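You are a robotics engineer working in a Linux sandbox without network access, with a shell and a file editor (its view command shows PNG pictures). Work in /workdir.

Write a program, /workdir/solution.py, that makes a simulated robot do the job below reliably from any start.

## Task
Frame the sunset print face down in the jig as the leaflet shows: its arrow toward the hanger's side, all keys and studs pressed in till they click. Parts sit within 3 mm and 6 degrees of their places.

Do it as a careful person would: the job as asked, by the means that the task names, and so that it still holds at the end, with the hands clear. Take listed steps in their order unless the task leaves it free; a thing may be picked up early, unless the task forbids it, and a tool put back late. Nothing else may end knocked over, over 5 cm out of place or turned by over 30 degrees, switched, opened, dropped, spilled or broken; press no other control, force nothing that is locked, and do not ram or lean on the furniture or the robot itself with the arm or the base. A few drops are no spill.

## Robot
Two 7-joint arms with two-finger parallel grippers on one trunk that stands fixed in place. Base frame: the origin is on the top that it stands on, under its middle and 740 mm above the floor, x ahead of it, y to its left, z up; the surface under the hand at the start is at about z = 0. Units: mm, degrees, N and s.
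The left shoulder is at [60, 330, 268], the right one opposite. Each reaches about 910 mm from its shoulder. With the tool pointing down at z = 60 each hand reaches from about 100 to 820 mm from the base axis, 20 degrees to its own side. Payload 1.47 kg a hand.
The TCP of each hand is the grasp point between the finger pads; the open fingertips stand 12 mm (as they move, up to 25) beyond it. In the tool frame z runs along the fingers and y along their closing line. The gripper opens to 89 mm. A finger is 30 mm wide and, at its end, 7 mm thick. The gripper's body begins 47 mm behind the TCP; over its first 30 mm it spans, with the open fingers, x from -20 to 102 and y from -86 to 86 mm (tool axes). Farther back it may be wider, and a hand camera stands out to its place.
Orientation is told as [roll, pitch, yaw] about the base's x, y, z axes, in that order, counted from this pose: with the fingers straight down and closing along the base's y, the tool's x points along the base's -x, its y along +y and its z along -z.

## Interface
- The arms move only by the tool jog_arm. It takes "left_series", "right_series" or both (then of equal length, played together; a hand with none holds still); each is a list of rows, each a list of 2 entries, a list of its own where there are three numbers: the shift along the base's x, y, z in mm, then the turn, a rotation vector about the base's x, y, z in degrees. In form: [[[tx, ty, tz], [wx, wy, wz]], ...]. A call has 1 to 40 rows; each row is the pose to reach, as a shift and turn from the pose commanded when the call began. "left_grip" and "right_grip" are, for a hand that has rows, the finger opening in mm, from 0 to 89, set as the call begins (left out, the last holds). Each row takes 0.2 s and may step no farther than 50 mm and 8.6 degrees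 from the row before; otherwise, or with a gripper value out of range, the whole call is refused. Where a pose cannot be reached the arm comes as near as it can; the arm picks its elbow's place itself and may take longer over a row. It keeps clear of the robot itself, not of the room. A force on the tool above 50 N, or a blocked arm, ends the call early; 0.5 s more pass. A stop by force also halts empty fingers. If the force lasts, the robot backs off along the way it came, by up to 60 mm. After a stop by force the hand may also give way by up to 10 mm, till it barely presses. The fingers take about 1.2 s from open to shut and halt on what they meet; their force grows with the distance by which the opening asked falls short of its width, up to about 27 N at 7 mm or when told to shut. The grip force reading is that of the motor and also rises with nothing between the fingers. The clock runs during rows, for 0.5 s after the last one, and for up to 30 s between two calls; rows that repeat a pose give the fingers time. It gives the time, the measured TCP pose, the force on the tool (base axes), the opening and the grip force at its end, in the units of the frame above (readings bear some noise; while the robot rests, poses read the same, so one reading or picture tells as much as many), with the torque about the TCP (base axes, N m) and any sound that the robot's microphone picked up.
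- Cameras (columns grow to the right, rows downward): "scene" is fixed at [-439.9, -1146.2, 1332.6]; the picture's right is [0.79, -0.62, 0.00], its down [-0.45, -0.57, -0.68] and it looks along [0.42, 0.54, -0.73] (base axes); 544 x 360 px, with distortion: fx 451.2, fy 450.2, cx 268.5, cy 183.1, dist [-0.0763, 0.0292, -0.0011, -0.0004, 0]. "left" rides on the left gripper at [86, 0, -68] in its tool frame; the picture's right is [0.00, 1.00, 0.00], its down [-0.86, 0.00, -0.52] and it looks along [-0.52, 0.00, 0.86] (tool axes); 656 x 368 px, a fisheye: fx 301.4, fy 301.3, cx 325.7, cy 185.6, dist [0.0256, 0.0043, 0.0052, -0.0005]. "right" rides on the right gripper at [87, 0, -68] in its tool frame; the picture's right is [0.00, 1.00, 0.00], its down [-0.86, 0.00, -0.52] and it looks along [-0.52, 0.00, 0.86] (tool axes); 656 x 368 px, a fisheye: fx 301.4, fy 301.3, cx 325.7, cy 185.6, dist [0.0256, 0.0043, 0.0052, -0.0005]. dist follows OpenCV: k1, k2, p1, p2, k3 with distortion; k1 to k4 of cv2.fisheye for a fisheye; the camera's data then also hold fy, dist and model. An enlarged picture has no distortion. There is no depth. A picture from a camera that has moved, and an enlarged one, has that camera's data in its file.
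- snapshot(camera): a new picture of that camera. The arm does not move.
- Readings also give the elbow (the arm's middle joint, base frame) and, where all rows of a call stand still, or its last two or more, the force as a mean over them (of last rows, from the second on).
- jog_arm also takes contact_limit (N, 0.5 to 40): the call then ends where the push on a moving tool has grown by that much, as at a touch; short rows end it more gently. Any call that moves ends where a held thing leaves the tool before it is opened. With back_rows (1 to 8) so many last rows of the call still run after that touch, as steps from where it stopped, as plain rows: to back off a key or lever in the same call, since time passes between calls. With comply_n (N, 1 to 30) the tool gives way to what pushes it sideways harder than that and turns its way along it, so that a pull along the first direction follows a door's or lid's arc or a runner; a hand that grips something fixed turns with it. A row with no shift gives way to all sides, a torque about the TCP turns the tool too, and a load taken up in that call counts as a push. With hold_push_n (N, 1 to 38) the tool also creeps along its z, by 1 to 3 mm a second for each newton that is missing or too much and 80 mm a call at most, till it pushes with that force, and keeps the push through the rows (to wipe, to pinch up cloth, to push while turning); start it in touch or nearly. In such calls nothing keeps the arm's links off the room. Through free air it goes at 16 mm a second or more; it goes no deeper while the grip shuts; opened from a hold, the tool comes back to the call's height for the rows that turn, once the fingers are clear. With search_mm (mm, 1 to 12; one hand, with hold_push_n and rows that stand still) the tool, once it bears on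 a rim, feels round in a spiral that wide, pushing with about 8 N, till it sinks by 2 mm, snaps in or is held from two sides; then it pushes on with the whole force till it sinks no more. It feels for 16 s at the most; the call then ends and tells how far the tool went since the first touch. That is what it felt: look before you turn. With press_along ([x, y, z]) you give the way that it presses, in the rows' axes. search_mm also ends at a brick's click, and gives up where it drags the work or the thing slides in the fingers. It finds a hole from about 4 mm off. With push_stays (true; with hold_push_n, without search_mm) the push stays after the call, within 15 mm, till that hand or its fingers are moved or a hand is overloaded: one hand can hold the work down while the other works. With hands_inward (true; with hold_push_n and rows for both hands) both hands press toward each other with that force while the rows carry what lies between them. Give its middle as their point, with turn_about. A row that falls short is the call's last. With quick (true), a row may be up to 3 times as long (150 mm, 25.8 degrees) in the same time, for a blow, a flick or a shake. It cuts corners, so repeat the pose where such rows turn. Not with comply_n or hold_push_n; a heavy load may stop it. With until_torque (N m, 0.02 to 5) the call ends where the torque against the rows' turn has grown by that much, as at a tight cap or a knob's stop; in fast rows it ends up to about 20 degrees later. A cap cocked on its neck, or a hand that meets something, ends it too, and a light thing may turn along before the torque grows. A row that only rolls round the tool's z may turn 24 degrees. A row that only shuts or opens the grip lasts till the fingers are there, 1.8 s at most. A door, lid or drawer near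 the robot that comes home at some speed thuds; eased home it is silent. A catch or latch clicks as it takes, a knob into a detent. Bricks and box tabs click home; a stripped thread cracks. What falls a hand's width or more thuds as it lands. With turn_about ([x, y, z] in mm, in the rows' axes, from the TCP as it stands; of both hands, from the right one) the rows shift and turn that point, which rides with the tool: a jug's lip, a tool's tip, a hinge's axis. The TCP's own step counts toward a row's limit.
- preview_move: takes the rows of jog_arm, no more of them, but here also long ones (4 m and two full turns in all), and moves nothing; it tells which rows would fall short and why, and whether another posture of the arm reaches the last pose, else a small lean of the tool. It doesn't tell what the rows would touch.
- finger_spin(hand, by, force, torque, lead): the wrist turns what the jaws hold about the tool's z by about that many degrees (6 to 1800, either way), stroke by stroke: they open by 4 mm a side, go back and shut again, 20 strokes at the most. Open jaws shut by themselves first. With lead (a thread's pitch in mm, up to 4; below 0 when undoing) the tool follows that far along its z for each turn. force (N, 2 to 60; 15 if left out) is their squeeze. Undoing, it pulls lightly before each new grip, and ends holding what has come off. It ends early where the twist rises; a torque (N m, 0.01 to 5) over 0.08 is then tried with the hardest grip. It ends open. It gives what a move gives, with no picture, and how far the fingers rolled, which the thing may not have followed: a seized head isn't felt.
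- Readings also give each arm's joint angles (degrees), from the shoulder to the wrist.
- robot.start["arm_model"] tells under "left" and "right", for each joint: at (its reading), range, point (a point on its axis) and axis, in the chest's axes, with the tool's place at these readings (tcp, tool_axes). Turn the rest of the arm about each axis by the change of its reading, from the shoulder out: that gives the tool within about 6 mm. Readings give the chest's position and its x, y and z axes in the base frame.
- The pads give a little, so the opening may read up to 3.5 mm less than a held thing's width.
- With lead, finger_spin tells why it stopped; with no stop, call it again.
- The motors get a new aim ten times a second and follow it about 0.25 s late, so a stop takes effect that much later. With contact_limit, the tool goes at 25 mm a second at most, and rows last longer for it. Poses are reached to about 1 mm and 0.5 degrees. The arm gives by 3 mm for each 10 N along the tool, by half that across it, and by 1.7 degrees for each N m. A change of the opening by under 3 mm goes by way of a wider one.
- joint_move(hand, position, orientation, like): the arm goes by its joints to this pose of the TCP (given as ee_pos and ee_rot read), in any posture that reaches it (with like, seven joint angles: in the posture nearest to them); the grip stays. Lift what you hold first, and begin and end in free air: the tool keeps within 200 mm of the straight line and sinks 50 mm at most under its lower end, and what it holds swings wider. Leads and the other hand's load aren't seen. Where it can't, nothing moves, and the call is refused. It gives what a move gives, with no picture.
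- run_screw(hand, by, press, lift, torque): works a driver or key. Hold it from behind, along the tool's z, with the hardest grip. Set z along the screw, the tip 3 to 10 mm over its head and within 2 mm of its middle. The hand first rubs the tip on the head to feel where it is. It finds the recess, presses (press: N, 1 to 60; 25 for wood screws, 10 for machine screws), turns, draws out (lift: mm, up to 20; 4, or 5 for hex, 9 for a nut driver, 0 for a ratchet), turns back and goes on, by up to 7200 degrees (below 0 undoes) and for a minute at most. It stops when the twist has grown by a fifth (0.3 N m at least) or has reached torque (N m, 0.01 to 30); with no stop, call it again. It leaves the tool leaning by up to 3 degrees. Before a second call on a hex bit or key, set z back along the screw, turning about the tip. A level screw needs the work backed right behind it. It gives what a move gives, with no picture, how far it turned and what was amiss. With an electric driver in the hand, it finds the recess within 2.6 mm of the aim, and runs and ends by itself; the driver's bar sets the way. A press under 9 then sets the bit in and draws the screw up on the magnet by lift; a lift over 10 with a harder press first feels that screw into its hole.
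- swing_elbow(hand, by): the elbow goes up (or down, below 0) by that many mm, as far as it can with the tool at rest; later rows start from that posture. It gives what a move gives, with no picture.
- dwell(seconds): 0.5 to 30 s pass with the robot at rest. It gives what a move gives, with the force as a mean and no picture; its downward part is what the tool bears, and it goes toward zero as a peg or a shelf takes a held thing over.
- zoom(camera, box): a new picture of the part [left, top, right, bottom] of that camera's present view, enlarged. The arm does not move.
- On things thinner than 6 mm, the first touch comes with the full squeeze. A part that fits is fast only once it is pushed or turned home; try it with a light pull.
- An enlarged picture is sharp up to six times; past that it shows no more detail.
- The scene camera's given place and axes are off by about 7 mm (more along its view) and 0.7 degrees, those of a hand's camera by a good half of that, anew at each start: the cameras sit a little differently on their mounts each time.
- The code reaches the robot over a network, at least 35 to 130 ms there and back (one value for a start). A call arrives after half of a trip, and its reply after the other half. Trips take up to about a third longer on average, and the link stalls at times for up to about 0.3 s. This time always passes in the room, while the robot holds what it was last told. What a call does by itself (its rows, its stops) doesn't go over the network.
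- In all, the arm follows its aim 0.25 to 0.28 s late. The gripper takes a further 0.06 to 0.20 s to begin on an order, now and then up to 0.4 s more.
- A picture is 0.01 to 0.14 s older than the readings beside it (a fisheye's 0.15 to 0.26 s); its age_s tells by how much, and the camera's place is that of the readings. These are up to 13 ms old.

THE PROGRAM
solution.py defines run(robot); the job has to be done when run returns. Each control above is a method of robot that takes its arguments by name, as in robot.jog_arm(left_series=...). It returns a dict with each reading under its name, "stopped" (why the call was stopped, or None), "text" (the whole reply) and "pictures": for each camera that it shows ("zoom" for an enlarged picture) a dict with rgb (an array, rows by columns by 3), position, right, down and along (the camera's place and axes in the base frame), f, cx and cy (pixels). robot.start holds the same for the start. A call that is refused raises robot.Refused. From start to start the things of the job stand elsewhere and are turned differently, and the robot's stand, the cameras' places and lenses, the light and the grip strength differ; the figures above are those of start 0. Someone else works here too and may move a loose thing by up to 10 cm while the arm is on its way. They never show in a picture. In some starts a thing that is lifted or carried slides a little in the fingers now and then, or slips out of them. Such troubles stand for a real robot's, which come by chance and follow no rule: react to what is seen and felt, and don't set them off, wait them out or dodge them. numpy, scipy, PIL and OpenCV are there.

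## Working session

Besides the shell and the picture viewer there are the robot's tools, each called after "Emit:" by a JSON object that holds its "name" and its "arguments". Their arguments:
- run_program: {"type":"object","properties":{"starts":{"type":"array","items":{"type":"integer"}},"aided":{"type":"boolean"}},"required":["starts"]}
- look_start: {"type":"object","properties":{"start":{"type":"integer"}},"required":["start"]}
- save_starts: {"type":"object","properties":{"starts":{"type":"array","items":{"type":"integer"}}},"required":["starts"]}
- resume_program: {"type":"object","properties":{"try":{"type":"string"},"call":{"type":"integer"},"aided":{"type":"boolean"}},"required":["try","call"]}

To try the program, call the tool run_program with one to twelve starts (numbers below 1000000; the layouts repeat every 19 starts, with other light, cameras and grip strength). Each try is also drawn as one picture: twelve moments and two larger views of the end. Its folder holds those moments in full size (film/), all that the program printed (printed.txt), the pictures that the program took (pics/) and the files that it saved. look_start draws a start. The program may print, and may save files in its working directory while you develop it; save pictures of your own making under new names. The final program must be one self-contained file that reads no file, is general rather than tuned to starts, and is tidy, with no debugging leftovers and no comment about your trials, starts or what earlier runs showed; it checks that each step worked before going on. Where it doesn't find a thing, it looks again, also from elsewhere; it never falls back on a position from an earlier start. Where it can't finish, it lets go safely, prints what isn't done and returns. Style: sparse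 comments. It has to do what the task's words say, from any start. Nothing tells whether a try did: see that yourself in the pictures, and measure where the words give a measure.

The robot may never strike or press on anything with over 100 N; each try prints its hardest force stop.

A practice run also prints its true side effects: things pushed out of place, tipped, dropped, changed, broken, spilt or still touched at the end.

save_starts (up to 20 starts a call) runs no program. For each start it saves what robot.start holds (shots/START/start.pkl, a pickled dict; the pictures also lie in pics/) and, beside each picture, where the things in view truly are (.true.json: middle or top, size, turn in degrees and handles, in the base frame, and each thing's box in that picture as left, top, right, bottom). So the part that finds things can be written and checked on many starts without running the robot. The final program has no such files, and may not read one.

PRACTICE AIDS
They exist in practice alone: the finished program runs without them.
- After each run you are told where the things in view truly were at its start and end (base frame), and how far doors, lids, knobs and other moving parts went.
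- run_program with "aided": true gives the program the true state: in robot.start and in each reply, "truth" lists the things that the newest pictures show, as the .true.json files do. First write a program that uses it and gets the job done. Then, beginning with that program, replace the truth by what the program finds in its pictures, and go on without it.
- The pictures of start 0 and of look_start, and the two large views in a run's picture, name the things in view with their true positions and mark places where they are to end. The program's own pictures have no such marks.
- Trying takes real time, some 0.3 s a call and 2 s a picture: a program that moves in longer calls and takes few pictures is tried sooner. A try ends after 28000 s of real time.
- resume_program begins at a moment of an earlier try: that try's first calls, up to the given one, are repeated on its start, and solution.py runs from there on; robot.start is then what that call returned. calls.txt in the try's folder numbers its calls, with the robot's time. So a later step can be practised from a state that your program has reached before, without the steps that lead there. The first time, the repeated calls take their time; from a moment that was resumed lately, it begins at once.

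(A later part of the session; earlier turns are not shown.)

```bash
cd /workdir; cat src/h_job.py
```

```text
# ---------------------------------------------------------------- the job

def sits_in(thing, slot):
    """Whether a part is so nearly in its slot that a fingertip can do the rest."""
    T = inv(slot) @ thing.T
    aside, above, turn = norm(T[:2, 3]), T[2, 3], abs(heading(T[:3, 0]))
    if thing.shape in RAILS:
        return aside < 2.5 and abs(above) < 5 and turn < 2
    if thing.shape in (KEY, PANE, MOUNT):
        turn = min(turn, 180 - turn)
    if thing.shape in SHEETS:
        return above < 16 and turn < 4 and (abs(T[0, 3]) < 60 and abs(T[1, 3]) < 6 or abs(T[0, 3]) < 6 and abs(T[1, 3]) < 20)
    return aside < 3 and above < 9 and abs(T[2, 2]) > 0.9 and (turn < 12 or thing.shape is STUD)


def hover_height(shape):
    return 26 if shape in RAILS else 16 if shape in SHEETS else 22


class Job:
    def __init__(self, robot):
        self.robot = robot
        self.hand, self.idle = Hand(robot, "left"), Hand(robot, "right")
        self.bench = self.jammed = None
        self.load = self.held = self.width = self.first_sight = None
        self.surveys = self.dead_ends = 0
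        self.failed, self.pushed = [], []

    # ------------------------------------------------------------ getting about

    def room_taken(self, opening=0):
        if self.load:
            return laden(self.load.shape, self.held, self.width)
        return hand_cloud(20, 5 * np.ceil(max(opening, self.hand.opening, 20) / 10) - 10)

    def route_to(self, T, opening=0):
        return route(self.hand, self.hand.aim, T, Relief(self.bench.things() if self.bench else []), self.room_taken(opening))

    def travel(self, T, **options):
        """A hand that leans far comes down only once its elbow is up."""
        stops, step = self.route_to(T, options.get("grip", 0)), 30 if self.load else 42
        if tilt(T @ DOWN) > 31:
            self.hand.go(*stops[:-1], step=step, rest=0)
            self.hand.lift_elbow()
            stops = [T]
        self.hand.go(*stops, step=step, **options)

    def unwind(self, beyond):
        if self.hand.askew > beyond:
            self.hand.unwind(self.route_to(pose((340, 330 * self.hand.sign, 370), 180) @ DOWN))

    def park(self):
        self.unwind(45)
        self.travel(pose((230, 580 * self.hand.sign, 280), 180 + 30 * self.hand.sign) @ DOWN, rest=0)

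    def use(self, hand):
        if hand is not self.hand:
            self.park()
            self.hand, self.idle = hand, self.hand

    # ------------------------------------------------------------ looking

    def overview(self):
        """Pictures of the whole table from both hands, from other places each time."""
        if self.surveys == 6:
            raise Lost("it was not found on the table")
        dx, dy, turn = ((0, 0, 0), (-25, 60, 12), (20, -60, -12))[self.surveys % 3]
        self.surveys += 1
        views = []
        for hand in (self.hand, self.idle):
            self.use(hand)
            for x, z, pitch in ((430, 360, 7), (290, 340, 0)):
                self.travel(pose((x + dx, (200 + dy) * hand.sign, z), 180 + turn * hand.sign, pitch) @ DOWN, grip=89)
                views += [hand.zoom(box) for box in ((110, 0, 346, 236), (306, 0, 542, 236))]
            if not self.bench:
                learn_grey(hand, views[-4:])
        return views

    def calibrate(self):
        hand, jig, views = self.hand, self.bench.jig, []
        corner = min(apply(jig, prism(rectangle(-92, 92, -45, 45), 45)), key=lambda p: norm(p - hand.shoulder - (200, 0, 0)))
        stands = [pose(jig[:3, 3] + (-40, y * hand.sign, 210), 180) for y in (150, -150)]
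        stands += [pose(corner, heading(corner - hand.shoulder) + 180 + twist) for twist in (-88, 88)]
        for T in stands:
            out = (T[:3, 3] - hand.shoulder) * (1, 1, 0)
            self.travel(shifted(T, unit(out) * min(0, 610 - norm(out))) @ DOWN)
            views.append(hand.look(JIG.box(jig, 8)))
        mount, jig, share = calibrate(hand, jig, views)
        if share < 0.6:
            raise Trouble("the jig does not look the same from all sides")
        hand.mount, self.bench.jig = mount, jig

    def prepare(self):
        for hand in (self.hand, self.idle):
            hand.go(pose((420, 330 * hand.sign, 340), 180) @ DOWN, rest=0)
        self.use(self.idle)
        while True:
            try:
                views = self.overview()
                self.bench = Bench(views)
                for hand in (self.hand, self.idle):
                    self.use(hand)
                    self.calibrate()
                self.bench.mat = find_mat(views)
                return self.bench.review(views)
            except Trouble:
                self.hand.rise(40)

    def survey(self):
        views = self.overview()
        self.bench.find_jig(views)
        self.bench.loose = []
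        self.bench.review(views)

    def watch(self, points, distance, may_swap=True):
        """Two views of the points from different sides."""
        middle, views, relief = points.mean(0), [], Relief(self.bench.things())

        def stands(hand):
            found = [hand.viewpoint(middle, distance, twist * np.sign(hand.wrist + 0.01), pitch)
                     for pitch in (0, -18, 18, -30) for twist in (55, -55, 25, -25, 95, -95, 0, 140, -140)]
            return sorted((T for T in found if hand.strain(T) < 3), key=lambda T: hand.strain(T) > 1.2)

        if may_swap and not self.load and 2.5 * len(stands(self.hand)) < len(stands(self.idle)):
            self.use(self.idle)
        hand = self.hand
        for T in stands(hand):
            eye = apply(T, hand.mount[:3, 3])
            if (len(views) < 2 and all(unit(eye - middle) @ unit(view.camera[:3, 3] - middle) < 0.95 for view in views)
                    and not any(shape.hides(apply(inv(at), [middle]), apply(inv(at), eye), 0) for shape, at in self.bench.tall())
                    and relief.lift(apply(T, self.room_taken(89))) < -10 and hand.reaches(self.route_to(T, 89))):
                self.travel(T, grip=0 if self.load else 89)
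                views.append(hand.look(points))
                views[-1].blockers += [(self.load.shape, hand.tool @ self.held)] if self.load else []
        if not views and not self.load and may_swap:
            self.use(self.idle)
            return self.watch(points, distance, False)
        if not views:
            raise Trouble("there is no place to look from")
        return views

    def look_round(self, point):
        bench = self.bench
        views = self.watch(point * (1, 1, 0) + block(-135, 135, -135, 135, 10, 20), 290)
        seen = [view for view in views if view.shows(apply(bench.jig, PATCHES[JIG][0][1])).mean() > 0.2]
        if seen:
            jig, share = fit(JIG, bench.jig, seen, reach=6, others=bench.parts())
            if share < 0.35:
                bench.find_jig(self.watch(JIG.box(bench.jig, 100), 340))
            elif norm(between(bench.jig, jig)) > 1.5:
                bench.jig = jig
        bench.review(views, self.load and self.load.shape)

    def inspect(self, thing):
        """Finds out from close by how a thing lies."""
        thing.failures += 1
        views = self.watch(thing.shape.box(thing.T, 22), 170 + thing.shape.radius * 0.8)
        self.bench.loose.remove(thing)
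        found = [other for other in self.bench.review(views) if norm(other.place - thing.place) < 25]
        for other in found:
            other.sure = True
        if not found:
            raise Trouble(f"the {thing.shape.name} is not where it was")

    # ------------------------------------------------------------ taking

    def goals_for(self, thing, slots, relief, spot_count):
        in_jig, spots = slot_goals(thing.shape, slots, self.bench.jig), self.bench.free_spots(thing)[:spot_count]
        return lambda grip: in_jig + mat_goals(thing.shape, grip, spots, relief)

    def approach(self, tool):
        """Poses over a grip: to look from, and to come down from between the fingers."""
        out = unit((0, 0, 1) - tool[:3, 1] * tool[2, 1])
        return shifted(tool, out * 20 + (0, 0, 25)), shifted(tool, out * 20)

    def choose_plan(self, thing, slots):
        """The easiest plan that the arm can follow."""
        relief, everything, refused = Relief(self.bench.things(thing)), Relief(self.bench.things()), self.failed[:]

        def like_refused(plan, refusals):
            return any(plan.hand is hand and norm(between(T, end @ plan.grip) / (2, 2, 2, 1, 1, 3)) < 8
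                       for hand, T in refusals for end in (thing.T, plan.goal.T))

        def cost(plan):
            return plan.cost + 0.8 * sum(hand is plan.hand for hand, _ in refused) + 2 * bool(refused and plan.hand is not self.hand)

        for spot_count, limit in ((0, 10), (1, np.inf), (3, np.inf)):
            found = plans(thing, [self.hand, self.idle], relief, self.goals_for(thing, slots, relief, spot_count))
            found = [plan for plan in found if plan.cost < limit]
            for _ in range(14):
                found = list(itertools.dropwhile(lambda plan: like_refused(plan, refused), sorted(found, key=cost)))
                if not found:
                    break
                plan = found[0]
                hand, take, put = plan.hand, thing.T @ plan.grip, plan.goal.T @ plan.grip
                self.use(hand)
                if norm((apply(take, WRIST) - hand.shoulder)[:2]) < 212:
                    self.unwind(20)
                hand.grip(plan.width + 2 * plan.margin)
                there = route(hand, hand.aim, self.approach(take)[0], everything, self.room_taken()) + [take]
                on = route(hand, take, raised(put, 22), relief, laden(thing.shape, inv(plan.grip), plan.width))
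                if not hand.reaches(there):
                    refused.append((hand, take))
                elif not hand.reaches(there + on):
                    refused.append((hand, put))
                else:
                    return plan
        return None

    def in_fingers(self, view, guesses, enough):
        """Fits the load, which can only slide and turn between the pads."""
        tool = self.hand.tool
        T, share = seek(self.load.shape, [tool @ guess for guess in guesses], [view], enough,
                        slack=(5, 1, 5, 0.5, 8, 0.5), reach=2, axes=tool[:3, :3])
        return inv(tool) @ T, share

    def push_along(self, way, relief):
        """Runs shut fingertips along a way, if a hand can."""
        options = [(hand, [T @ turn @ FINGERTIPS for T in way]) for hand in (self.hand, self.idle) for turn in ACROSS]
        for hand, tools in sorted(options, key=lambda option: max(map(option[0].strain, option[1]))):
            if all(hand.strain(T) < np.inf and relief.lift(apply(T, hand_cloud(0, 0))) < 0.4 for T in tools):
                self.use(hand)
                hand.grip(0)
                over = raised(tools[0], 20)
                if hand.reaches(self.route_to(over) + [tools[0], tools[-1]]):
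                    self.travel(over)
                    hand.settle(over, 0.8)
                    hand.feel(tools[0], 2, 1.5)
                    hand.play(tools, contact_limit=7)
                    hand.rise(30)
                    return True
        return False

    def loosen(self, thing):
        """For a part that cannot be taken: first a fresh posture and look, then a push."""
        self.dead_ends += 1
        if self.dead_ends > 9:
            raise Lost(f"no way was found to take the {thing.shape.name}")
        relief = Relief(self.bench.things(thing))
        stuck = self.dead_ends > 1 or self.failed or not any(grips(thing, relief))
        thing.sure, self.failed = False, []
        self.unwind(10)
        ways = rolling_ways(thing, relief) if thing.shape in RAILS and tilt(thing.T) > 35 else []
        for way in ways + sliding_ways(thing, relief, Relief(self.bench.fixed())) if stuck else ():
            if all(norm(between(way[0], start)) > 8 for start in self.pushed) and self.push_along(way, relief):
                self.pushed.append(way[0])
                thing.T = shifted(thing.T, between(way[1], way[-1])[:3] * (1, 1, 0))
                return

    def close_on(self, take, plan, relief):
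        """A sheet that lies flat is pinched from nearby, with the fingertips on the ground."""
        hand = self.hand
        hand.settle(take, 0.5)
        if plan.width > 50 and relief.lift(apply(take, finger_cloud(plan.width, 2.5))) > -1:
            hand.grip(plan.width + 4.5)
            hand.feel(raised(take, -1.2), 2, 0.6)
        hand.grip(0)
        hand.play([hand.aim] * 2)
        return abs(hand.opening - plan.width) < 3.5

    def pick(self, thing, slots):
        thing.failures += 1
        if thing.shape is STUD and abs(thing.T[2, 2]) < 0.99:
            thing.T = thing.T @ pose(yaw=heading(thing.T[2]))
        plan = len(self.failed) < 4 and self.choose_plan(thing, slots)
        if not plan:
            return self.loosen(thing)
        self.failed.append((plan.hand, thing.T @ plan.grip))
        hand, shape, others = plan.hand, thing.shape, self.bench.opaque(thing)
        self.travel(self.approach(thing.T @ plan.grip)[0])
        score, T = recheck(thing, [hand.look(shape.box(thing.T, 10))], others)
        if score < 0.4:
            thing.sure = False
            raise Trouble(f"the {shape.name} is not as it was")
        thing.T, take = T, T @ plan.grip

        hand.play(hand.line(self.approach(take)[1], 10))
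        if not hand.feel(take, 4) and norm(between(hand.tool, take)[:3]) > 2.5:
            thing.sure = False
            raise Trouble(f"the fingers did not get down to the {shape.name}")
        if not self.close_on(take, plan, Relief(self.bench.things(thing))):
            thing.sure = False
            hand.grip(plan.width + 2 * plan.margin)
            raise Trouble(f"the fingers did not close on the {shape.name}")

        view = hand.look(shape.box(T, 10))
        score, T = recheck(thing, [view], others)
        self.bench.loose.remove(thing)
        self.load, self.width = Thing(shape, T), plan.width
        self.failed, self.pushed, self.dead_ends = [], [], 0
        self.held = squared(inv(hand.tool) @ (T if score > 0.4 else thing.T), inv(plan.grip))
        self.first_sight = self.held, *self.in_fingers(view, [self.held], 0)
        hand.rise(20)

    # ------------------------------------------------------------ placing

    def check_load(self, view):
        """Follows the load if it has slid since it was taken."""
        held, seen, share = self.first_sight
        turn = 4 if self.load.shape in SOLES else 14
        steps = [(0, 0, 0), (0, 3, 0), (0, 0, 1), (0, 0, -1), (4, 0, 0), (-4, 0, 0), (0, 6, 0), (0, 3, 2), (0, 3, -2)]
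        now, now_share = self.in_fingers(view, [nudged(seen, np.array([x, 0, z, 0, a * turn, 0])) for x, z, a in steps], 0.8 * share)
        if now_share < 0.45 * share:
            raise Trouble(f"the {self.load.shape.name} has moved in the fingers")
        slide = between(seen, now)
        slide[:3] *= norm(slide[:3]) > 0.8
        slide[3:] *= norm(slide[3:]) > turn / 5
        self.held = nudged(held, slide)

    def let_go(self, T, sure):
        self.hand.grip(self.width + 9)
        self.bench.loose.append(Thing(self.load.shape, T, sure))
        self.load = None
        self.hand.play([self.hand.aim] * (1 if sure else 5))
        self.hand.rise(25)

    def deliver(self, stage):
        hand, shape, relief = self.hand, self.load.shape, Relief(self.bench.things())
        slots = self.bench.open_slots(shape) if shape is stage and self.load.failures < 2 else []
        self.load.failures += 1
        grip = inv(self.held)
        options = []
        for goal in self.goals_for(self.load, slots, relief, 3)(grip):
            tool = raised(goal.T, goal.fall) @ grip
            cost = placing_costs(goal._replace(fall=goal.fall + 1), grip, self.width, relief)[0] + hand.strain(tool)
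            if cost < np.inf and relief.lift(apply(tool, hand_cloud(self.width, 4.5))) < 1.5:
                rank = next((k // 2 for k, slot in enumerate(slots) if slot is goal.slot), 8)
                options.append((cost + abs(hand.twist(tool) - hand.wrist) / 200 + 2.5 * rank, goal))
        for _, goal in sorted(options, key=lambda option: option[0])[:30]:
            up = release_height(goal, grip, self.width, relief)[0]
            hover = raised(goal.T @ grip, hover_height(shape))
            if hand.reaches(self.route_to(hover) + [raised(goal.T @ grip, up)]):
                self.travel(hover)
                return self.put_down(goal, relief) if goal.slot is None else self.insert(goal)
        self.lower_load()

    def lower_load(self):
        """Puts the load down right where it is."""
        lowest = apply(self.hand.aim, self.room_taken())[:, 2].min()
        self.hand.feel(raised(self.hand.aim, -lowest), 4, 5)
        self.let_go(self.hand.tool @ self.held, False)

    def put_down(self, goal, relief):
        grip = inv(self.held)
        self.hand.feel(raised(goal.T @ grip, release_height(goal, grip, self.width, relief)[0]), 3, 2)
        self.let_go(goal.T, False)

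    def insert(self, goal):
        hand, shape, bench = self.hand, self.load.shape, self.bench
        view = hand.look(shape.box(raised(goal.T, hover_height(shape) / 2), 32))
        self.check_load(view)
        view.blockers.append((shape, hand.tool @ self.held))
        jig, share = bench.jig_as_seen(view, framed=shape not in RAILS)
        if share < 0.3:
            raise Trouble("the jig is not where it was")
        up = release_height(goal, inv(self.held), self.width, Relief(bench.things()))[0]
        entry = jig @ inv(bench.jig) @ goal.T
        if shape in RAILS or norm(between(goal.T, entry)) > 2:
            bench.jig = jig
        try:
            ways = {LONG_RAIL: self.lay_long_rail, SHORT_RAIL: self.lay_short_rail, KEY: self.plug_in, STUD: self.plug_in}
            ways.get(shape, self.lay_sheet)(entry, up)
        except Slip:
            pass
        self.let_go(jig @ goal.slot, True)

    def lay_long_rail(self, entry, up):
        """Lowers one end, slides it to its stop, lowers the other end and slides the rail outward."""
        hand, (x, y) = self.hand, entry[:3, :2].T
        level, tipped = (entry @ pose((102, 2, up - 7), pitch=pitch) @ pose((-105, 0, 9)) @ inv(self.held) for pitch in (0, 3))
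        hand.play(hand.line(raised(tipped, 14), 3) + [raised(tipped, 14)])
        if not hand.feel(tipped, 3, 2):
            raise Trouble("the long rail does not go in")
        hand.feel(shifted(hand.aim, 5.5 * x), 2.5, 0.7)
        hand.feel(raised(nudged(hand.aim, between(tipped, level)), -2), 8, 1.5)
        hand.feel(shifted(hand.aim, -3.5 * y), 3, 0.7)

    def lay_short_rail(self, entry, up):
        """Pushes the mitres together above the stops, eases off and goes down."""
        hand, y, tool = self.hand, entry[:3, 1], entry @ inv(self.held)
        hand.play([shifted(raised(tool, hover_height(SHORT_RAIL)), -3 * y)] * 2)
        hand.feel(shifted(raised(tool, 9), -3 * y), 3)
        for ease in (0.8, 0.3, 1.4, 0):
            hand.settle(shifted(raised(tool, 9), -2 * y), 0.6)
            hand.feel(shifted(hand.aim, 5 * y), 6, 0.7)
            hand.settle(shifted(raised(tool, 9), y * (y @ between(tool, hand.tool)[:3] - ease)), 0.35)
            hand.feel(raised(hand.aim, up - 9), 5, 1)
            if hand.tool[2, 3] < tool[2, 3] + up + 2.5:
                return hand.feel(shifted(raised(tool, up), -0.5 * y), 3, 0.7)
        raise Trouble("the short rail does not go in")

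    def lay_sheet(self, entry, up):
        """Dips the low end into the frame and slides it to the rail."""
        hand, tool = self.hand, entry @ inv(self.held)
        x, y = entry[:3, :2].T * (1, 1, 0) * -np.sign(entry[2, 0])
        hand.play([shifted(raised(tool, hover_height(PANE)), -2 * x)] * 2)
        hand.feel(shifted(raised(tool, 5), -2 * x), 3)
        for aside in (0, 0.8, -0.8, 1.6, -1.6):
            hand.settle(shifted(raised(tool, 5), aside * y - 2 * x), 0.35)
            hand.feel(raised(hand.aim, up - 5), 2, 1)
            if hand.tool[2, 3] < tool[2, 3] + up + 1.5:
                return hand.feel(shifted(hand.aim, 3 * x), 3, 1)
        raise Trouble(f"the {self.load.shape.name} does not go in")

    def plug_in(self, entry, up):
        """Starts a key or stud in its hole."""
        hand, tool = self.hand, entry @ inv(self.held)
        for search in (2.5, 4):
            hand.settle(raised(tool, 13), 0.35)
            hand.clicked = False
            hand.feel(raised(tool, up), 5, 1)
            if hand.tool[2, 3] > tool[2, 3] + 9:
                hand.play([hand.aim] * 4, hold_push_n=8, search_mm=search)
            if hand.tool[2, 3] < tool[2, 3] + 9:
                return
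            hand.rise(12)
        raise Trouble(f"the {self.load.shape.name} does not go in")

    def point_at(self, place, every, relief, opening=0):
        """Brings the fingertips over a place, turned by a multiple of every; gives the pose at which they reach it."""
        hand = self.hand
        top = min((place @ pose((0, 0, finger_reach(opening)), turn) @ DOWN for turn in range(0, 360, every)),
                  key=lambda T: abs(hand.twist(T) - hand.wrist) / 30 + min(hand.strain(T), 50)
                  + 100 * (relief.lift(apply(T, hand_cloud(opening, 0))) > 1))
        self.travel(raised(top, 16), grip=opening)
        hand.settle(raised(top, 16), 0.8)
        return top

    def shove_in(self, thing, relief, all_round):
        """Slides the fingertips over the rails to the opening, to push in a sheet that rests on them."""
        hand = self.hand
        for x, y, turn in [(0, 78.5, 90), (0, 78.5, 270)] + [(x, 28.5, turn) for turn in (0, 180) for x in ((55, -55) if all_round else (0,))]:
            side = self.bench.jig @ pose(yaw=turn) @ pose((x, y, RAIL_TOP))
            over = 0 if all_round else apply(inv(side) @ thing.T, thing.shape.corners)[:, 1].max()
            if all_round:
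                hand.feel(raised(self.point_at(side @ pose((0, 16, 0)), 180, relief), -3), 2, 1.5)
            elif over > 4:
                hand.feel(self.point_at(side @ pose((0, 16 + over, 1.2)), 180, relief), 2, 1.5)
            else:
                continue
            hand.feel(shifted(hand.aim, -(9 + over) * side[:3, 1]), 6, 1.5)
            hand.rise(20)

    def secure(self, thing, slot):
        """Feels whether a part lies all the way down, and presses keys and studs till they click."""
        hand, shape, bench = self.hand, thing.shape, self.bench
        self.jammed, place = slot, bench.jig @ slot
        relief = Relief(bench.things(thing))

        def press(force, depth):
            hand.feel(raised(top, -depth), force, 1)
            return hand.tool[2, 3] - top[2, 3]

        for attempt in range(3 if shape in SHEETS else 1):
            if shape in SHEETS:
                self.shove_in(thing, relief, attempt > 0)
            top = self.point_at(raised(place, shape.corners[:, 2].max()), 180 if shape in SOLES else 30, relief, 36 * (shape is MOUNT))
            proud = press(2, 4)
            for force in (5, 10, 20) if shape in (KEY, STUD) else ():
                if -1.3 < proud < 9 and (proud > 1.3 or not hand.clicked):
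                    proud = press(force, 16)
            hand.rise(45)
            if proud < 1.3:
                break
        if abs(proud) > 1.3:
            thing.sure = False
            raise Trouble(f"the {shape.name} is not seated")
        if shape in RAILS:
            score, thing.T = recheck(Thing(shape, place), [hand.look(shape.box(place, 15))], bench.opaque(thing))
            if score < 0.35 or not sits_in(thing, place):
                thing.sure = False
                raise Trouble(f"the {shape.name} is out of place")
        bench.loose.remove(thing)
        bench.fitted.append((shape, slot))

    # ------------------------------------------------------------ the order of work

    def step(self, shape):
        bench, slots = self.bench, self.bench.open_slots(shape)
        self.unwind(105 if self.load else 65)
        if self.load:
            return self.deliver(shape)
        for thing, slot in itertools.product(bench.lying(shape), slots):
            if slot is not self.jammed and sits_in(thing, bench.jig @ slot):
                return self.secure(thing, slot)
        if not bench.lying(shape):
            return self.survey()

        def on_jig(thing):
            points = apply(inv(bench.jig) @ thing.T, SOLES.get(thing.shape, thing.shape.corners))
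            return (abs(points[:, :2]) < (120, 70)).all(1).any()

        thing = min(bench.lying(shape) + [other for other in bench.loose if on_jig(other)],
                    key=lambda t: (t.failures, not on_jig(t), not t.sure, norm(t.place - bench.jig[:3, 3])))
        near = [other for other in bench.loose if other.failures < thing.failures - 1
                and thing.shape.gap(apply(inv(thing.T) @ other.T, other.shape.corners)).min() < 25]
        thing = near[0] if near else thing
        if not thing.sure:
            return self.inspect(thing)
        self.jammed = None
        self.pick(thing, slots[:2] if thing.shape is shape else [])

    def retreat(self):
        """Draws the hand up and, from a tight spot, toward the middle of the table."""
        hand = self.hand
        hand.rise(35)
        if hand.strain(hand.aim) > 2.5:
            inward = np.array([350, 60 * hand.sign, 0]) - hand.aim[:3, 3] * (1, 1, 0)
            hand.play(hand.line(self.route_to(shifted(hand.aim, 140 * unit(inward)))[0], 15))
            hand.play(hand.line(shifted(hand.aim, 140 * unit(inward)), 20))

    def recover(self):
        point = apply(self.hand.tool, (0, 0, 25))
        if self.load and self.hand.opening < self.width - 4:
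            self.load = None
        try:
            self.retreat()
            self.look_round(point)
        except Slip:
            self.load = None
        except (Trouble, self.robot.Refused):
            self.hand.rise(20)

    def assemble(self):
        self.prepare()
        for shape in SLOTS:
            for _ in range(25 + 10 * len(SLOTS[shape])):
                try:
                    self.step(shape)
                except (Trouble, self.robot.Refused) as trouble:
                    print(f"Looking again: {trouble}.")
                    self.recover()
                if not self.bench.open_slots(shape):
                    break
            else:
                raise Lost("it would not go into its place")

    def withdraw(self):
        for action in (lambda: self.load and self.lower_load(), lambda: self.hand.rise(30), self.park):
            try:
                action()
            except (Trouble, self.robot.Refused) as trouble:
                print(f"While withdrawing: {trouble}.")


def run(robot):
    job = Job(robot)
    try:
        job.assemble()
        print("The print is framed.")
    except (Lost, Trouble, robot.Refused) as reason:
        left = [shape.name for shape in SLOTS for _ in (job.bench.open_slots(shape) if job.bench else SLOTS[shape])]
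        print(f"Not done: {', '.join(left)}. Stopped at the first of these, as {reason}.")
    job.withdraw()
```

```bash
cd /workdir; cat src/g_plan.py src/f_bench.py
```

```text
# ---------------------------------------------------------------- planning grips and ways

# A way to take a part: frames whose y is the closing line, the width between the pads, points of the gripped face,
# the share of them that a pad should cover, places along the part, and shifts of the pad's lowest corner from there.
Jaws = namedtuple("Jaws", "frames width face cover places shifts cost")
# Where a part may be let go, from how far above at most, and the slot that this is for.
Goal = namedtuple("Goal", "T fall cost slot")
Plan = namedtuple("Plan", "cost hand grip width margin goal")


def grid(xs, zs):
    return np.array([(x, 0, z) for x in xs for z in zs], float)


def face(xs, z0, z1):
    return grid(xs, np.linspace(z0, z1, 15)[1::2])


def turned(*angles):
    return [pose(yaw=angle) for angle in angles]


ACROSS = turned(0, 180)
ANYWHERE, OVER_LIP = grid(np.arange(-15, 16, 1.5), np.arange(-24, 7, 1.2)), grid([0], range(-1, 6))
JAWS = {
    LONG_RAIL: [Jaws(ACROSS, 26, face(range(-75, 76, 2), -4, 9), 0.14, (0, 18, -18, 36, -36, 52, -52), OVER_LIP, 0)],
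    SHORT_RAIL: [Jaws(ACROSS, 26, face(range(-28, 29, 2), -4, 9), 0.37, (0, 9, -9, 22, -22), OVER_LIP, 0)],
    KEY: [Jaws(turned(90, 270), 22, face(range(-6, 7, 2), -6.4, 6.4), 0.5, (0,), ANYWHERE, 0),
          Jaws(ACROSS, 12.6, face((-11, 11), -6.4, 6.4), 0.5, (0,), ANYWHERE, 2.5),
          Jaws([pose(roll=90) @ T for T in ACROSS], 13, face(range(-10, 11, 2), -5, 5), 0.5, (0,), ANYWHERE, 0)],
    STUD: [Jaws(turned(*range(0, 360, 30)), 21.6, face((0,), -3.5, 3.5), 0.78, (0,), ANYWHERE, 0)],
    **{sheet: [Jaws(ACROSS, 56.4, face(range(-78, 79, 2), sheet.corners[:, 2].min(), 0), 0.19,
                    (0, 20, -20, 40, -40, 55, -55), grid([0], np.arange(-10, 0, 0.25)), 0)] for sheet in SHEETS},
}


def cloud(x0, x1, y0, y1, z0, z1, step):
    """Points on the front and the two x sides of a block in the tool's frame."""
    axes = [np.linspace(a, b, 2 + int((b - a) / step)) for a, b in ((x0, x1), (y0, y1), (z0, z1))]
    points = np.stack(np.meshgrid(*axes), -1).reshape(-1, 3)
    return points[np.isin(points[:, 0], (x0, x1)) | (points[:, 2] == z1)]


@functools.cache
def finger_cloud(width, margin):
    """The room that the fingers take as each closes by the margin on a width."""
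    inner, outer = width / 2, width / 2 + margin
    side = np.vstack([cloud(-15, 15, inner, outer + 7, -38, 0, 4.5), cloud(-9, 9, outer + 10, outer + 13, -38, -12, 5)])
    return np.vstack([side, side * (1, -1, 1)]) + (0, 0, finger_reach(width))


@functools.cache
def hand_cloud(width, margin):
    outer, tip = width / 2 + margin, finger_reach(width)
    return np.vstack([finger_cloud(width, margin), cloud(-16, 16, -outer - 22, outer + 22, tip - 55, tip - 38, 9),
                      cloud(-22, 22, -outer - 45, outer + 45, -77, tip - 55, 10), cloud(20, 106, -34, 34, -105, -50, 10),
                      cloud(-45, 45, -52, 52, -170, -75, 12), cloud(-50, 50, -50, 50, -290, -170, 25)])


def leaning(T):
    """What a tool's lean costs; toward its camera it can lean least."""
    away, sideways = np.degrees(np.arcsin(np.clip(T[2, :2], -1, 1)))
    if T[2, 2] > 0 or not -30 < away < 66 or abs(sideways) > 36:
        return np.inf
    return (tilt(T @ DOWN) / 15) ** 1.5


def grips(thing, relief):
    """For each attitude of the tool on a thing: the shifts from there at which the fingers have room."""
    for jaws in JAWS[thing.shape]:
        for frame, lean, place in itertools.product(jaws.frames, range(-180, 180, 9), jaws.places):
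            attitude = pose((place, 0, 15 * abs(np.sin(np.radians(lean)))), pitch=lean) @ DOWN
            grip = frame @ attitude @ pose((0, 0, -finger_reach(jaws.width)))
            tool = thing.T @ grip
            if leaning(tool) == np.inf or (thing.shape in SOLES and abs(lean) > 36):
                continue
            shifts = jaws.shifts @ attitude[:3, :3]
            on_pad = apply(inv(attitude), jaws.face) - shifts[:, None]
            inside = np.minimum(15 - abs(on_pad[..., 0]), -on_pad[..., 2])
            cover = np.clip(inside / 4 + 0.5, 0, 1).mean(1) / jaws.cover
            costs = jaws.cost + leaning(tool) + 10 * np.maximum(0, 1 - cover) + 0.07 * abs(on_pad[..., 0].mean(1))
            firm = cover > (0.35 if thing.shape in RAILS else 0.6)
            shifts, costs, margins = shifts[firm], costs[firm], np.array([8, 5, 2.5])
            lifts = np.array([relief.lift(apply(tool, finger_cloud(jaws.width, m) + shifts[:, None])) for m in margins])
            tight = np.where(lifts < 0.3, np.maximum(0, lifts + 1.5), np.inf) + [[0], [0.6], [2]]
            free = tight.min(0) < np.inf
            if free.any():
                yield grip, jaws.width, shifts[free], (costs + tight.min(0))[free], margins[tight.argmin(0)][free]


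def slot_goals(shape, slots, jig):
    """Sheets go in with one end first."""
    goals = []
    for slot in slots:
        if shape in SHEETS:
            poses = [pose(yaw=turn) @ pose((78 * end, 0, RAIL_TOP - 3), pitch=8 * end) @ pose((-78 * end, 0, np.ptp(shape.corners[:, 2])))
                     for turn in ((0, 180) if shape in (PANE, MOUNT) else (0,)) for end in (1, -1)]
        elif shape is KEY:
            poses = [slot @ pose(yaw=turn, roll=roll) for turn in (0, 180) for roll in (0, 180)]
        else:
            poses = [slot @ pose(yaw=turn) for turn in (range(0, 360, 90) if shape is STUD else (0,))]
        goals += [Goal(jig @ T, 1.2 if shape in SHEETS else 3 if shape in RAILS else 7.8, 0, slot) for T in poses]
    return goals


# Attitudes in which a part may be put down on the mat, each with a cost for what it leaves to be done.
PUT_DOWN = {
    KEY: [(pose(pitch=pitch, roll=roll + flip), cost) for flip in (0, 180)
          for pitch, roll, cost in ((0, 0, 0), (15, 0, 2), (-15, 0, 2), (0, 15, 2), (0, -15, 2), (0, 90, 20))],
    STUD: [(pose(pitch=pitch) @ pose(yaw=turn), cost) for turn in range(0, 360, 30) for pitch, cost in ((35, 1), (51, 0), (90, 20))],
}


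def mat_goals(shape, grip, spots, relief):
    goals = []
    for attitude, cost in PUT_DOWN.get(shape, [(pose(), 0)]):
        if abs((attitude @ grip)[2, 1]) < 0.15 and leaning(attitude @ grip) < np.inf:
            for (rank, spot), yaw in itertools.product(enumerate(spots), range(0, 360, 45)):
                T = pose(spot, yaw) @ resting_on(shape, attitude, MAT_TOP)
                if relief.lift(apply(T, SOLES[shape] * (1.05, 1.2, 1) if shape in SOLES else shape.corners)) < 1:
                    goals.append(Goal(T, 9, 9 + cost + rank, None))
    return goals


def release_height(goal, grip, width, relief, shifts=np.zeros((1, 3))):
    """How far above a goal the fingers have room to open."""
    return np.maximum(0.3, relief.lift(apply(goal.T @ grip, finger_cloud(width, 4.5) + shifts[:, None])) + 0.8)


def placing_costs(goal, grip, width, relief, shifts=np.zeros((1, 3))):
    cost = goal.cost + (1.0 if goal.slot is None else 1.5) * leaning(goal.T @ grip)
    if cost == np.inf:
        return np.full(len(shifts), cost)
    up = release_height(goal, grip, width, relief, shifts)
    return np.where(up < goal.fall, cost + 0.4 * up, np.inf)


def plans(thing, hands, relief, goals_for):
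    """Ways to take a thing and to bring it to a goal, the easiest first."""
    found = []
    for attitude, width, shifts, costs, margins in grips(thing, relief):
        able = [hand for hand in hands if hand.strain(thing.T @ attitude) < np.inf]
        for goal in goals_for(attitude) if able else ():
            total = costs + placing_costs(goal, attitude, width, relief, shifts)
            k = total.argmin()
            grip = attitude @ pose(shifts[k])
            tools = thing.T @ grip, raised(goal.T, goal.fall) @ grip
            if total[k] < np.inf and all(relief.lift(apply(T, hand_cloud(width, m))) < 0.4 for T, m in zip(tools, (margins[k], 4.5))):
                found += [Plan(total[k] + sum(map(hand.strain, tools)) + 1.5 * hands.index(hand), hand, grip, width, margins[k], goal)
                          for hand in able]
    return sorted((plan for plan in found if plan.cost < np.inf), key=lambda plan: plan.cost)


def sliding_ways(thing, relief, fixed):
    """Ways for shut fingertips to push a thing clear of its neighbours, the best first."""
    body = apply(thing.T, np.vstack([thing.shape.corners, thing.shape.edge_points[0]]))
    around = np.vstack([body, along(loop(thing.shape.box(thing.T, 12)[:4, :2], 0), 1)[0]])
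    ways = []
    turns = range(0, 360, 90 if thing.shape in SOLES else 30)
    for turn, skew, aside, length in itertools.product(turns, (0, 7, -7), (0, 10, -10), (30, 70, 120, 180)):
        frame = pose(thing.place * (1, 1, 0), heading(thing.T[:3, 0]) + turn + skew) @ pose((aside, 0, 0))
        band = apply(inv(frame), body)
        band = band[abs(band[:, 0]) < 15]
        rear = band[:, 1].min()
        start, steps = frame @ pose((0, rear - 10, 0)), np.outer(range(0, length, 4), frame[:3, 1])
        level = relief.lift(apply(start @ FINGERTIPS, finger_cloud(0, 0)) + steps[:, None]).max()
        climb = (fixed.height(body + steps[2:, None]) - body[:, 2]).max()
        if level < band[band[:, 1] < rear + 20, 2].max() - 1 and climb < 7:
            cost = abs(relief.height(around + steps[-1]) - MAT_TOP).mean() + 0.004 * length + 0.05 * norm((skew, aside))
            ways.append((cost, [shifted(start, step + (0, 0, level + 0.3)) for step in steps]))
    return [way for _, way in sorted(ways, key=lambda pair: pair[0])]


def rolling_ways(rail, relief):
    """The way for shut fingertips to roll a toppled rail over its lower edge, if there is room to fall."""
    frame = pose(rail.place * (1, 1, 0), heading(rail.T[:3, 1] + 2 * rail.T[:3, 2]) + 90)
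    _, y, z = apply(inv(frame) @ rail.T, rail.shape.corners).T
    edge = y[z < z.min() + 3].max()
    frame = frame @ pose((0, edge, z.min()))
    if relief.lift(apply(frame, SOLES[rail.shape] + (0, 15, 9))) > 14:
        return []
    tip = np.array([0, y.min() + 5 - edge, np.ptp(z) - 12])
    turns = np.linspace(0, np.degrees(np.arctan2(tip[1], tip[2])) - 14, 14)
    points = [tip - (0, back, 0) for back in (8, 5, 2)] + [apply(pose(roll=turn), tip) for turn in turns]
    return [[frame @ pose(point + (x, 0, 0), roll=30) for point in points] for x in (0, 20, -20)]


def route(hand, A, B, relief, points):
    """Stops from A to B on which the points, given in the tool's frame, pass over everything."""
    def pulled(T, by):
        inward = np.array([290 - T[0, 3], np.clip(T[1, 3], -200, 200) - T[1, 3], 0])
        return [shifted(T, unit(inward) * by)] if by else []

    def level_for(T):
        placed = apply(T, points)
        return T[2, 3] + max(relief.lift(placed), 30 - placed[:, 2].min(), 270 - apply(T, WRIST)[2]) + 13

    options = []
    for first, last in sorted(itertools.product((0, 70, 140), repeat=2), key=sum):
        stops = [A, *pulled(A, first), *pulled(B, last), B]
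        poses = [A] + [T for pair in zip(stops, stops[1:]) for T in hand.way(*pair, 15)]
        level = max(map(level_for, poses))
        cramped = sum(hand.strain(T) == np.inf for T in poses)
        options.append((level + 0.2 * (first + last) + 20 * cramped, level, stops))
        if not cramped and level < max(level_for(A), level_for(B)) + 25:
            break
    _, level, stops = min(options, key=lambda option: option[0])
    return [raised(T, max(0, level - T[2, 3])) for T in stops] + [B]


def squared(held, planned):
    """A measured pose in the hand, with the gripped faces flat on the pads as planned."""
    limits = np.array([9, 0.4, 9, 0, 20, 0])
    return nudged(planned, np.clip(between(planned, held), -limits, limits))


def laden(shape, held, width):
    body = SOLES[shape][::3] if shape in SOLES else shape.corners
    return np.vstack([hand_cloud(width, 0), apply(held, body)])


# ---------------------------------------------------------------- what lies where

class Relief:
    """The heights of things over the table, in cells of 1 mm."""
    CORNER, SIZE = np.array([-300, -850]), np.array([1200, 1700])

    def __init__(self, things):
        self.sharp = np.zeros(self.SIZE, np.float32)
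        for shape, T in things:
            for solid in shape.solids:
                rim = self.cells(apply(T, solid.corners))
                low = rim.min(0)
                inside = np.zeros(np.ptp(rim, axis=0) + 1, np.uint8)
                cells = np.argwhere(cv2.fillConvexPoly(inside, cv2.convexHull((rim - low)[:, ::-1].copy()), 1)) + low
                planes = solid.planes @ inv(T)
                planes = planes[planes[:, 2] > 0.2]
                top = (-((cells + self.CORNER) @ planes[:, :2].T + planes[:, 3]) / planes[:, 2]).min(1)
                self.sharp[tuple(cells.T)] = np.maximum(self.sharp[tuple(cells.T)], top)
        self.wide = cv2.dilate(self.sharp, disc(5))

    def cells(self, points):
        return np.int32(np.clip(points[..., :2] - self.CORNER + 0.5, 0, self.SIZE - 1))

    def height(self, points):
        return self.sharp[tuple(np.moveaxis(self.cells(points), -1, 0))]

    def lift(self, points):
        """How far a cloud of points has to rise to be clear of everything."""
        return (self.wide[tuple(np.moveaxis(self.cells(points), -1, 0))] - points[..., 2]).max(-1)

    def rest(self, shape, T):
        """How a rail or sheet comes to lie at the place and heading of T."""
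        sole = SOLES[shape]
        flat = pose(apply(T, sole[0] * (0, 0, 1)) * (1, 1, 0), heading(T[:3, 0]))
        plane = np.column_stack([sole[:, :2], np.ones(len(sole))])
        a, b, z = linprog((0, 0, 1), -plane, -self.height(apply(flat, sole)), bounds=[(-1, 1), (-1, 1), (0, None)]).x
        return flat @ pose((0, 0, z - sole[0, 2] * norm((a, b, 1))), 0, *np.degrees(np.arctan((-a, b))))


SOLES = {shape: patch(None, shape.corners[:, 2].min(), cv2.convexHull(np.float32(shape.corners[:, :2]))[:, 0])[1]
         for shape in RAILS + SHEETS}
SOLES[MOUNT] = SOLES[MOUNT][(abs(SOLES[MOUNT][:, :2]) > (67, 17)).any(1)]


class Thing:
    def __init__(self, shape, T, sure=True):
        self.shape, self.T, self.sure = shape, T, sure
        self.failures = 0

    @property
    def place(self):
        return self.T[:3, 3]


def showing(views, shape, T, others, least=0.3):
    """The three views that show the most of a thing."""
    if shape in SOLES:
        points = apply(T, prism(SOLES[shape][::9, :2], shape.corners[:, 2].max()))
    else:
        points = T[:3, 3] + prism(circle(0, 0, 13, 8), 7)
    shares = [view.shows(points, others).mean() for view in views]
    return [views[k] for k in np.argsort(shares)[::-1][:3] if shares[k] > least]


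def locate(shape, guess, views, relief, others):
    """Score and pose of a rail or sheet that lies about where guessed."""
    views = showing(views, shape, relief.rest(shape, guess), others)
    if not views:
        return 0.0, guess

    def refined(rough):
        free, free_share = fit(shape, rough, views, FREE, 4, others)
        T, share = fit(shape, relief.rest(shape, rough), views, others=others)
        free_share -= -0.02 if tilt(T) > 1 else 0.15 if share < 0.6 else 1
        if free_share > share:
            T, share = free, free_share
        return share * min(1.0, coloured(shape, T, views, others) / 0.7), T

    offsets = [(0, y, 0) for y in (0, 3, -3, 6, -6, 9, -9)] + [(8, 0, 0), (-8, 0, 0)]
    guesses = [relief.rest(shape, guess @ pose(d)) for d in offsets]
    found = [refined(seek(shape, guesses, views, 0.7, reach=5, others=others)[0])]
    if shape in SHEETS and found[0][0] < 0.8:
        for reach in (14, 14, 8):
            guess, _ = fit(shape, guess, [view.only(PATCHES[shape][0][0]) for view in views], (30,) * 6, reach, others)
        found.append(refined(guess))
    if shape in RAILS and 0.25 < found[0][0] < 0.7 and relief.height(guess[:3, 3]) < JIG_TOP + 8:
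        for turn, roll in itertools.product((0, 180), (45, 90, 180, -55)):
            T = resting_on(shape, found[0][1] @ pose(yaw=turn, roll=roll), relief.height(guess[:3, 3]))
            for reach in (6, 4):
                T, share = fit(shape, T, views, FREE, reach, others)
            found.append((share * (share > 0.7) * coloured(shape, T, views, others), T))
    return max(found, key=lambda pair: pair[0])


def recheck(thing, views, others):
    """Score and pose of a thing that should still lie as it did."""
    slack = (*LYING[:5], 0.05) if thing.shape is STUD and abs(thing.T[2, 2]) > 0.99 else LYING
    if thing.shape in SOLES:
        T, share = fit(thing.shape, thing.T, views, slack, others=others)
        return share * min(1.0, coloured(thing.shape, T, views, others) / 0.6), T
    score, _, T = fit_brass(thing.shape, thing.T, [Glint(view, thing.place) for view in views], slack, others, 2.5)
    return score, T


class Bench:
    """What is known of the mat, the jig, the parts fitted in it and the loose ones."""

    def __init__(self, views):
        self.mat, self.fitted, self.loose = find_mat(views), [], []
        self.jig = self.mat @ pose(yaw=-90)
        self.find_jig(views)

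    def tall(self):
        return [(STAND, pose()), (LEAFLET, self.mat)]

    def parts(self, without=None):
        return ([(shape, self.jig @ slot) for shape, slot in self.fitted]
                + [(thing.shape, thing.T) for thing in self.loose if thing is not without])

    def things(self, without=None):
        return [*self.tall(), (MAT, self.mat), (JIG, self.jig), *self.parts(without)]

    def fixed(self):
        return [*self.tall(), (MAT, self.mat), (JIG, self.jig), *((shape, self.jig @ slot) for shape, slot in self.fitted)]

    def opaque(self, without=None):
        return [(shape, T) for shape, T in self.things(without) if shape is not PANE]

    def open_slots(self, shape):
        return [slot for slot in SLOTS[shape] if not any(slot is taken for _, taken in self.fitted)]

    def lying(self, shape):
        return [thing for thing in self.loose if thing.shape is shape]

    def find_jig(self, views):
        T = find_jig(views, self.tall())
        T = T if T[:3, 0] @ self.jig[:3, 0] > 0 else T @ pose(yaw=180)
        if norm(between(self.jig, T)) > 3:
            self.jig = T

    def jig_as_seen(self, view, framed):
        """The jig's pose in a close view; once it holds the frame, that counts."""
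        def but(shapes):
            return [(shape, T) for shape, T in self.opaque() if shape not in shapes]

        slack = (*LYING[:5], 1)
        T, share = fit(JIG, self.jig, [view], slack, others=but([JIG]))
        if framed:
            return seek(FRAME, [T, self.jig], [view], 0.95, slack=slack, reach=1.2, others=but(RAILS))
        return T, share

    def find_flat(self, shape, views):
        """Rails or sheets of a kind that the views show, the likeliest first."""
        def known(T):
            return shape in RAILS and any(
                other in RAILS and other.gap(apply(inv(place), [T[:3, 3]]) * (1, 1, 0))[0] < 1
                and abs(T[:3, 0] @ place[:3, 0]) > 0.995 and abs(apply(inv(place), T[:3, 3])[1]) < 8
                for other, place in self.things())

        def better_than(least):
            for score, T in sorted(found, key=lambda pair: -pair[0]):
                if score > least and not known(T):
                    yield Thing(shape, T, score > 0.6 and tilt(T) < 1 and norm(between(T, relief.rest(shape, T))) < 1.5)

        relief, found = Relief(self.things()), []
        for guess in (self.mat @ raised(rest, 3) for rest in RESTS if shape in SHEETS):
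            if coloured(shape, guess, views) > 0.15:
                score, T = locate(shape, guess, views, relief, self.opaque())
                found.append((score, T))
                if score > 0.55 and norm(between(guess, T)) < 3:
                    yield Thing(shape, T)
        levels, count = ((12, 26, 40), 3) if shape in SHEETS else ((25, 50), 8)
        for guesses in itertools.zip_longest(*(colour_spots(shape, Chart(views, z, self.tall()), z, count) for z in levels)):
            found += [locate(shape, T, views, relief, self.opaque()) for T in guesses if T is not None and not known(T)]
            yield from better_than(0.72)
        yield from better_than(0.45)

    def find_brass(self, views):
        """Keys and studs that the views show."""
        relief = Relief(self.things())
        spots = [(view, uv) for view in views for uv in brass_spots(view)]
        for view, uv in sorted(spots, key=lambda spot: norm(spot[0].on_level(spot[1], 15) - spot[0].camera[:3, 3])):
            golden = [(shape, T, 0) for shape, T in self.parts() if shape in (KEY, STUD)] + [(LEAFLET, self.mat, 20)]
            golden += [(HANGER, T, 0) for shape, T in self.parts() if shape is BACKING]
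            known = any(shape.hides(apply(inv(T), [view.on_level(uv, z)]), apply(inv(T), view.camera[:3, 3]), 3)
                        for shape, T, z in golden)
            if not known and norm(view.on_level(uv, 0)) < 850:
                score, shape, T = identify_brass(view, uv, views, relief.height, self.opaque())
                if score > 0.35:
                    yield Thing(shape, T, tilt(T) < 1 and abs(apply(T, shape.corners)[:, 2].min() - relief.height(T[:3, 3])) < 2)

    def review(self, views, held=None):
        """Forgets the loose parts that the views show to be gone, and looks for all that are missing."""
        for thing in list(self.loose):
            seen = showing(views, thing.shape, thing.T, self.opaque(thing), 0.7)
            if seen:
                score, T = recheck(thing, seen, self.opaque(thing))
                if score < 0.4 or norm(between(thing.T, T)[:3]) > 2:
                    self.loose.remove(thing)
        missing = {shape: len(self.open_slots(shape)) - len(self.lying(shape)) - (shape is held) for shape in SLOTS}
        count = len(self.loose)
        for shape in SHEETS[::-1] + RAILS:
            for thing in itertools.islice(self.find_flat(shape, views), max(0, missing[shape])):
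                self.loose.append(thing)
        if max(missing[KEY], missing[STUD]) > 0:
            for thing in self.find_brass(views):
                self.loose.append(thing)
        return self.loose[count:]

    def free_spots(self, without):
        """The roomiest places on the mat."""
        relief = Relief(self.things(without))
        room = cv2.distanceTransform(np.uint8(abs(relief.sharp - MAT_TOP) < 1.5), cv2.DIST_L2, 5)
        room = np.minimum(room, cv2.distanceTransform(np.uint8(relief.sharp < 60), cv2.DIST_L2, 5) / 3)
        spots = []
        for _ in range(3):
            i, j = np.unravel_index(room.argmax(), room.shape)
            spots.append((*(relief.CORNER + (i, j)), 0))
            cv2.circle(room, (int(j), int(i)), 60, 0, -1)
        return spots
```

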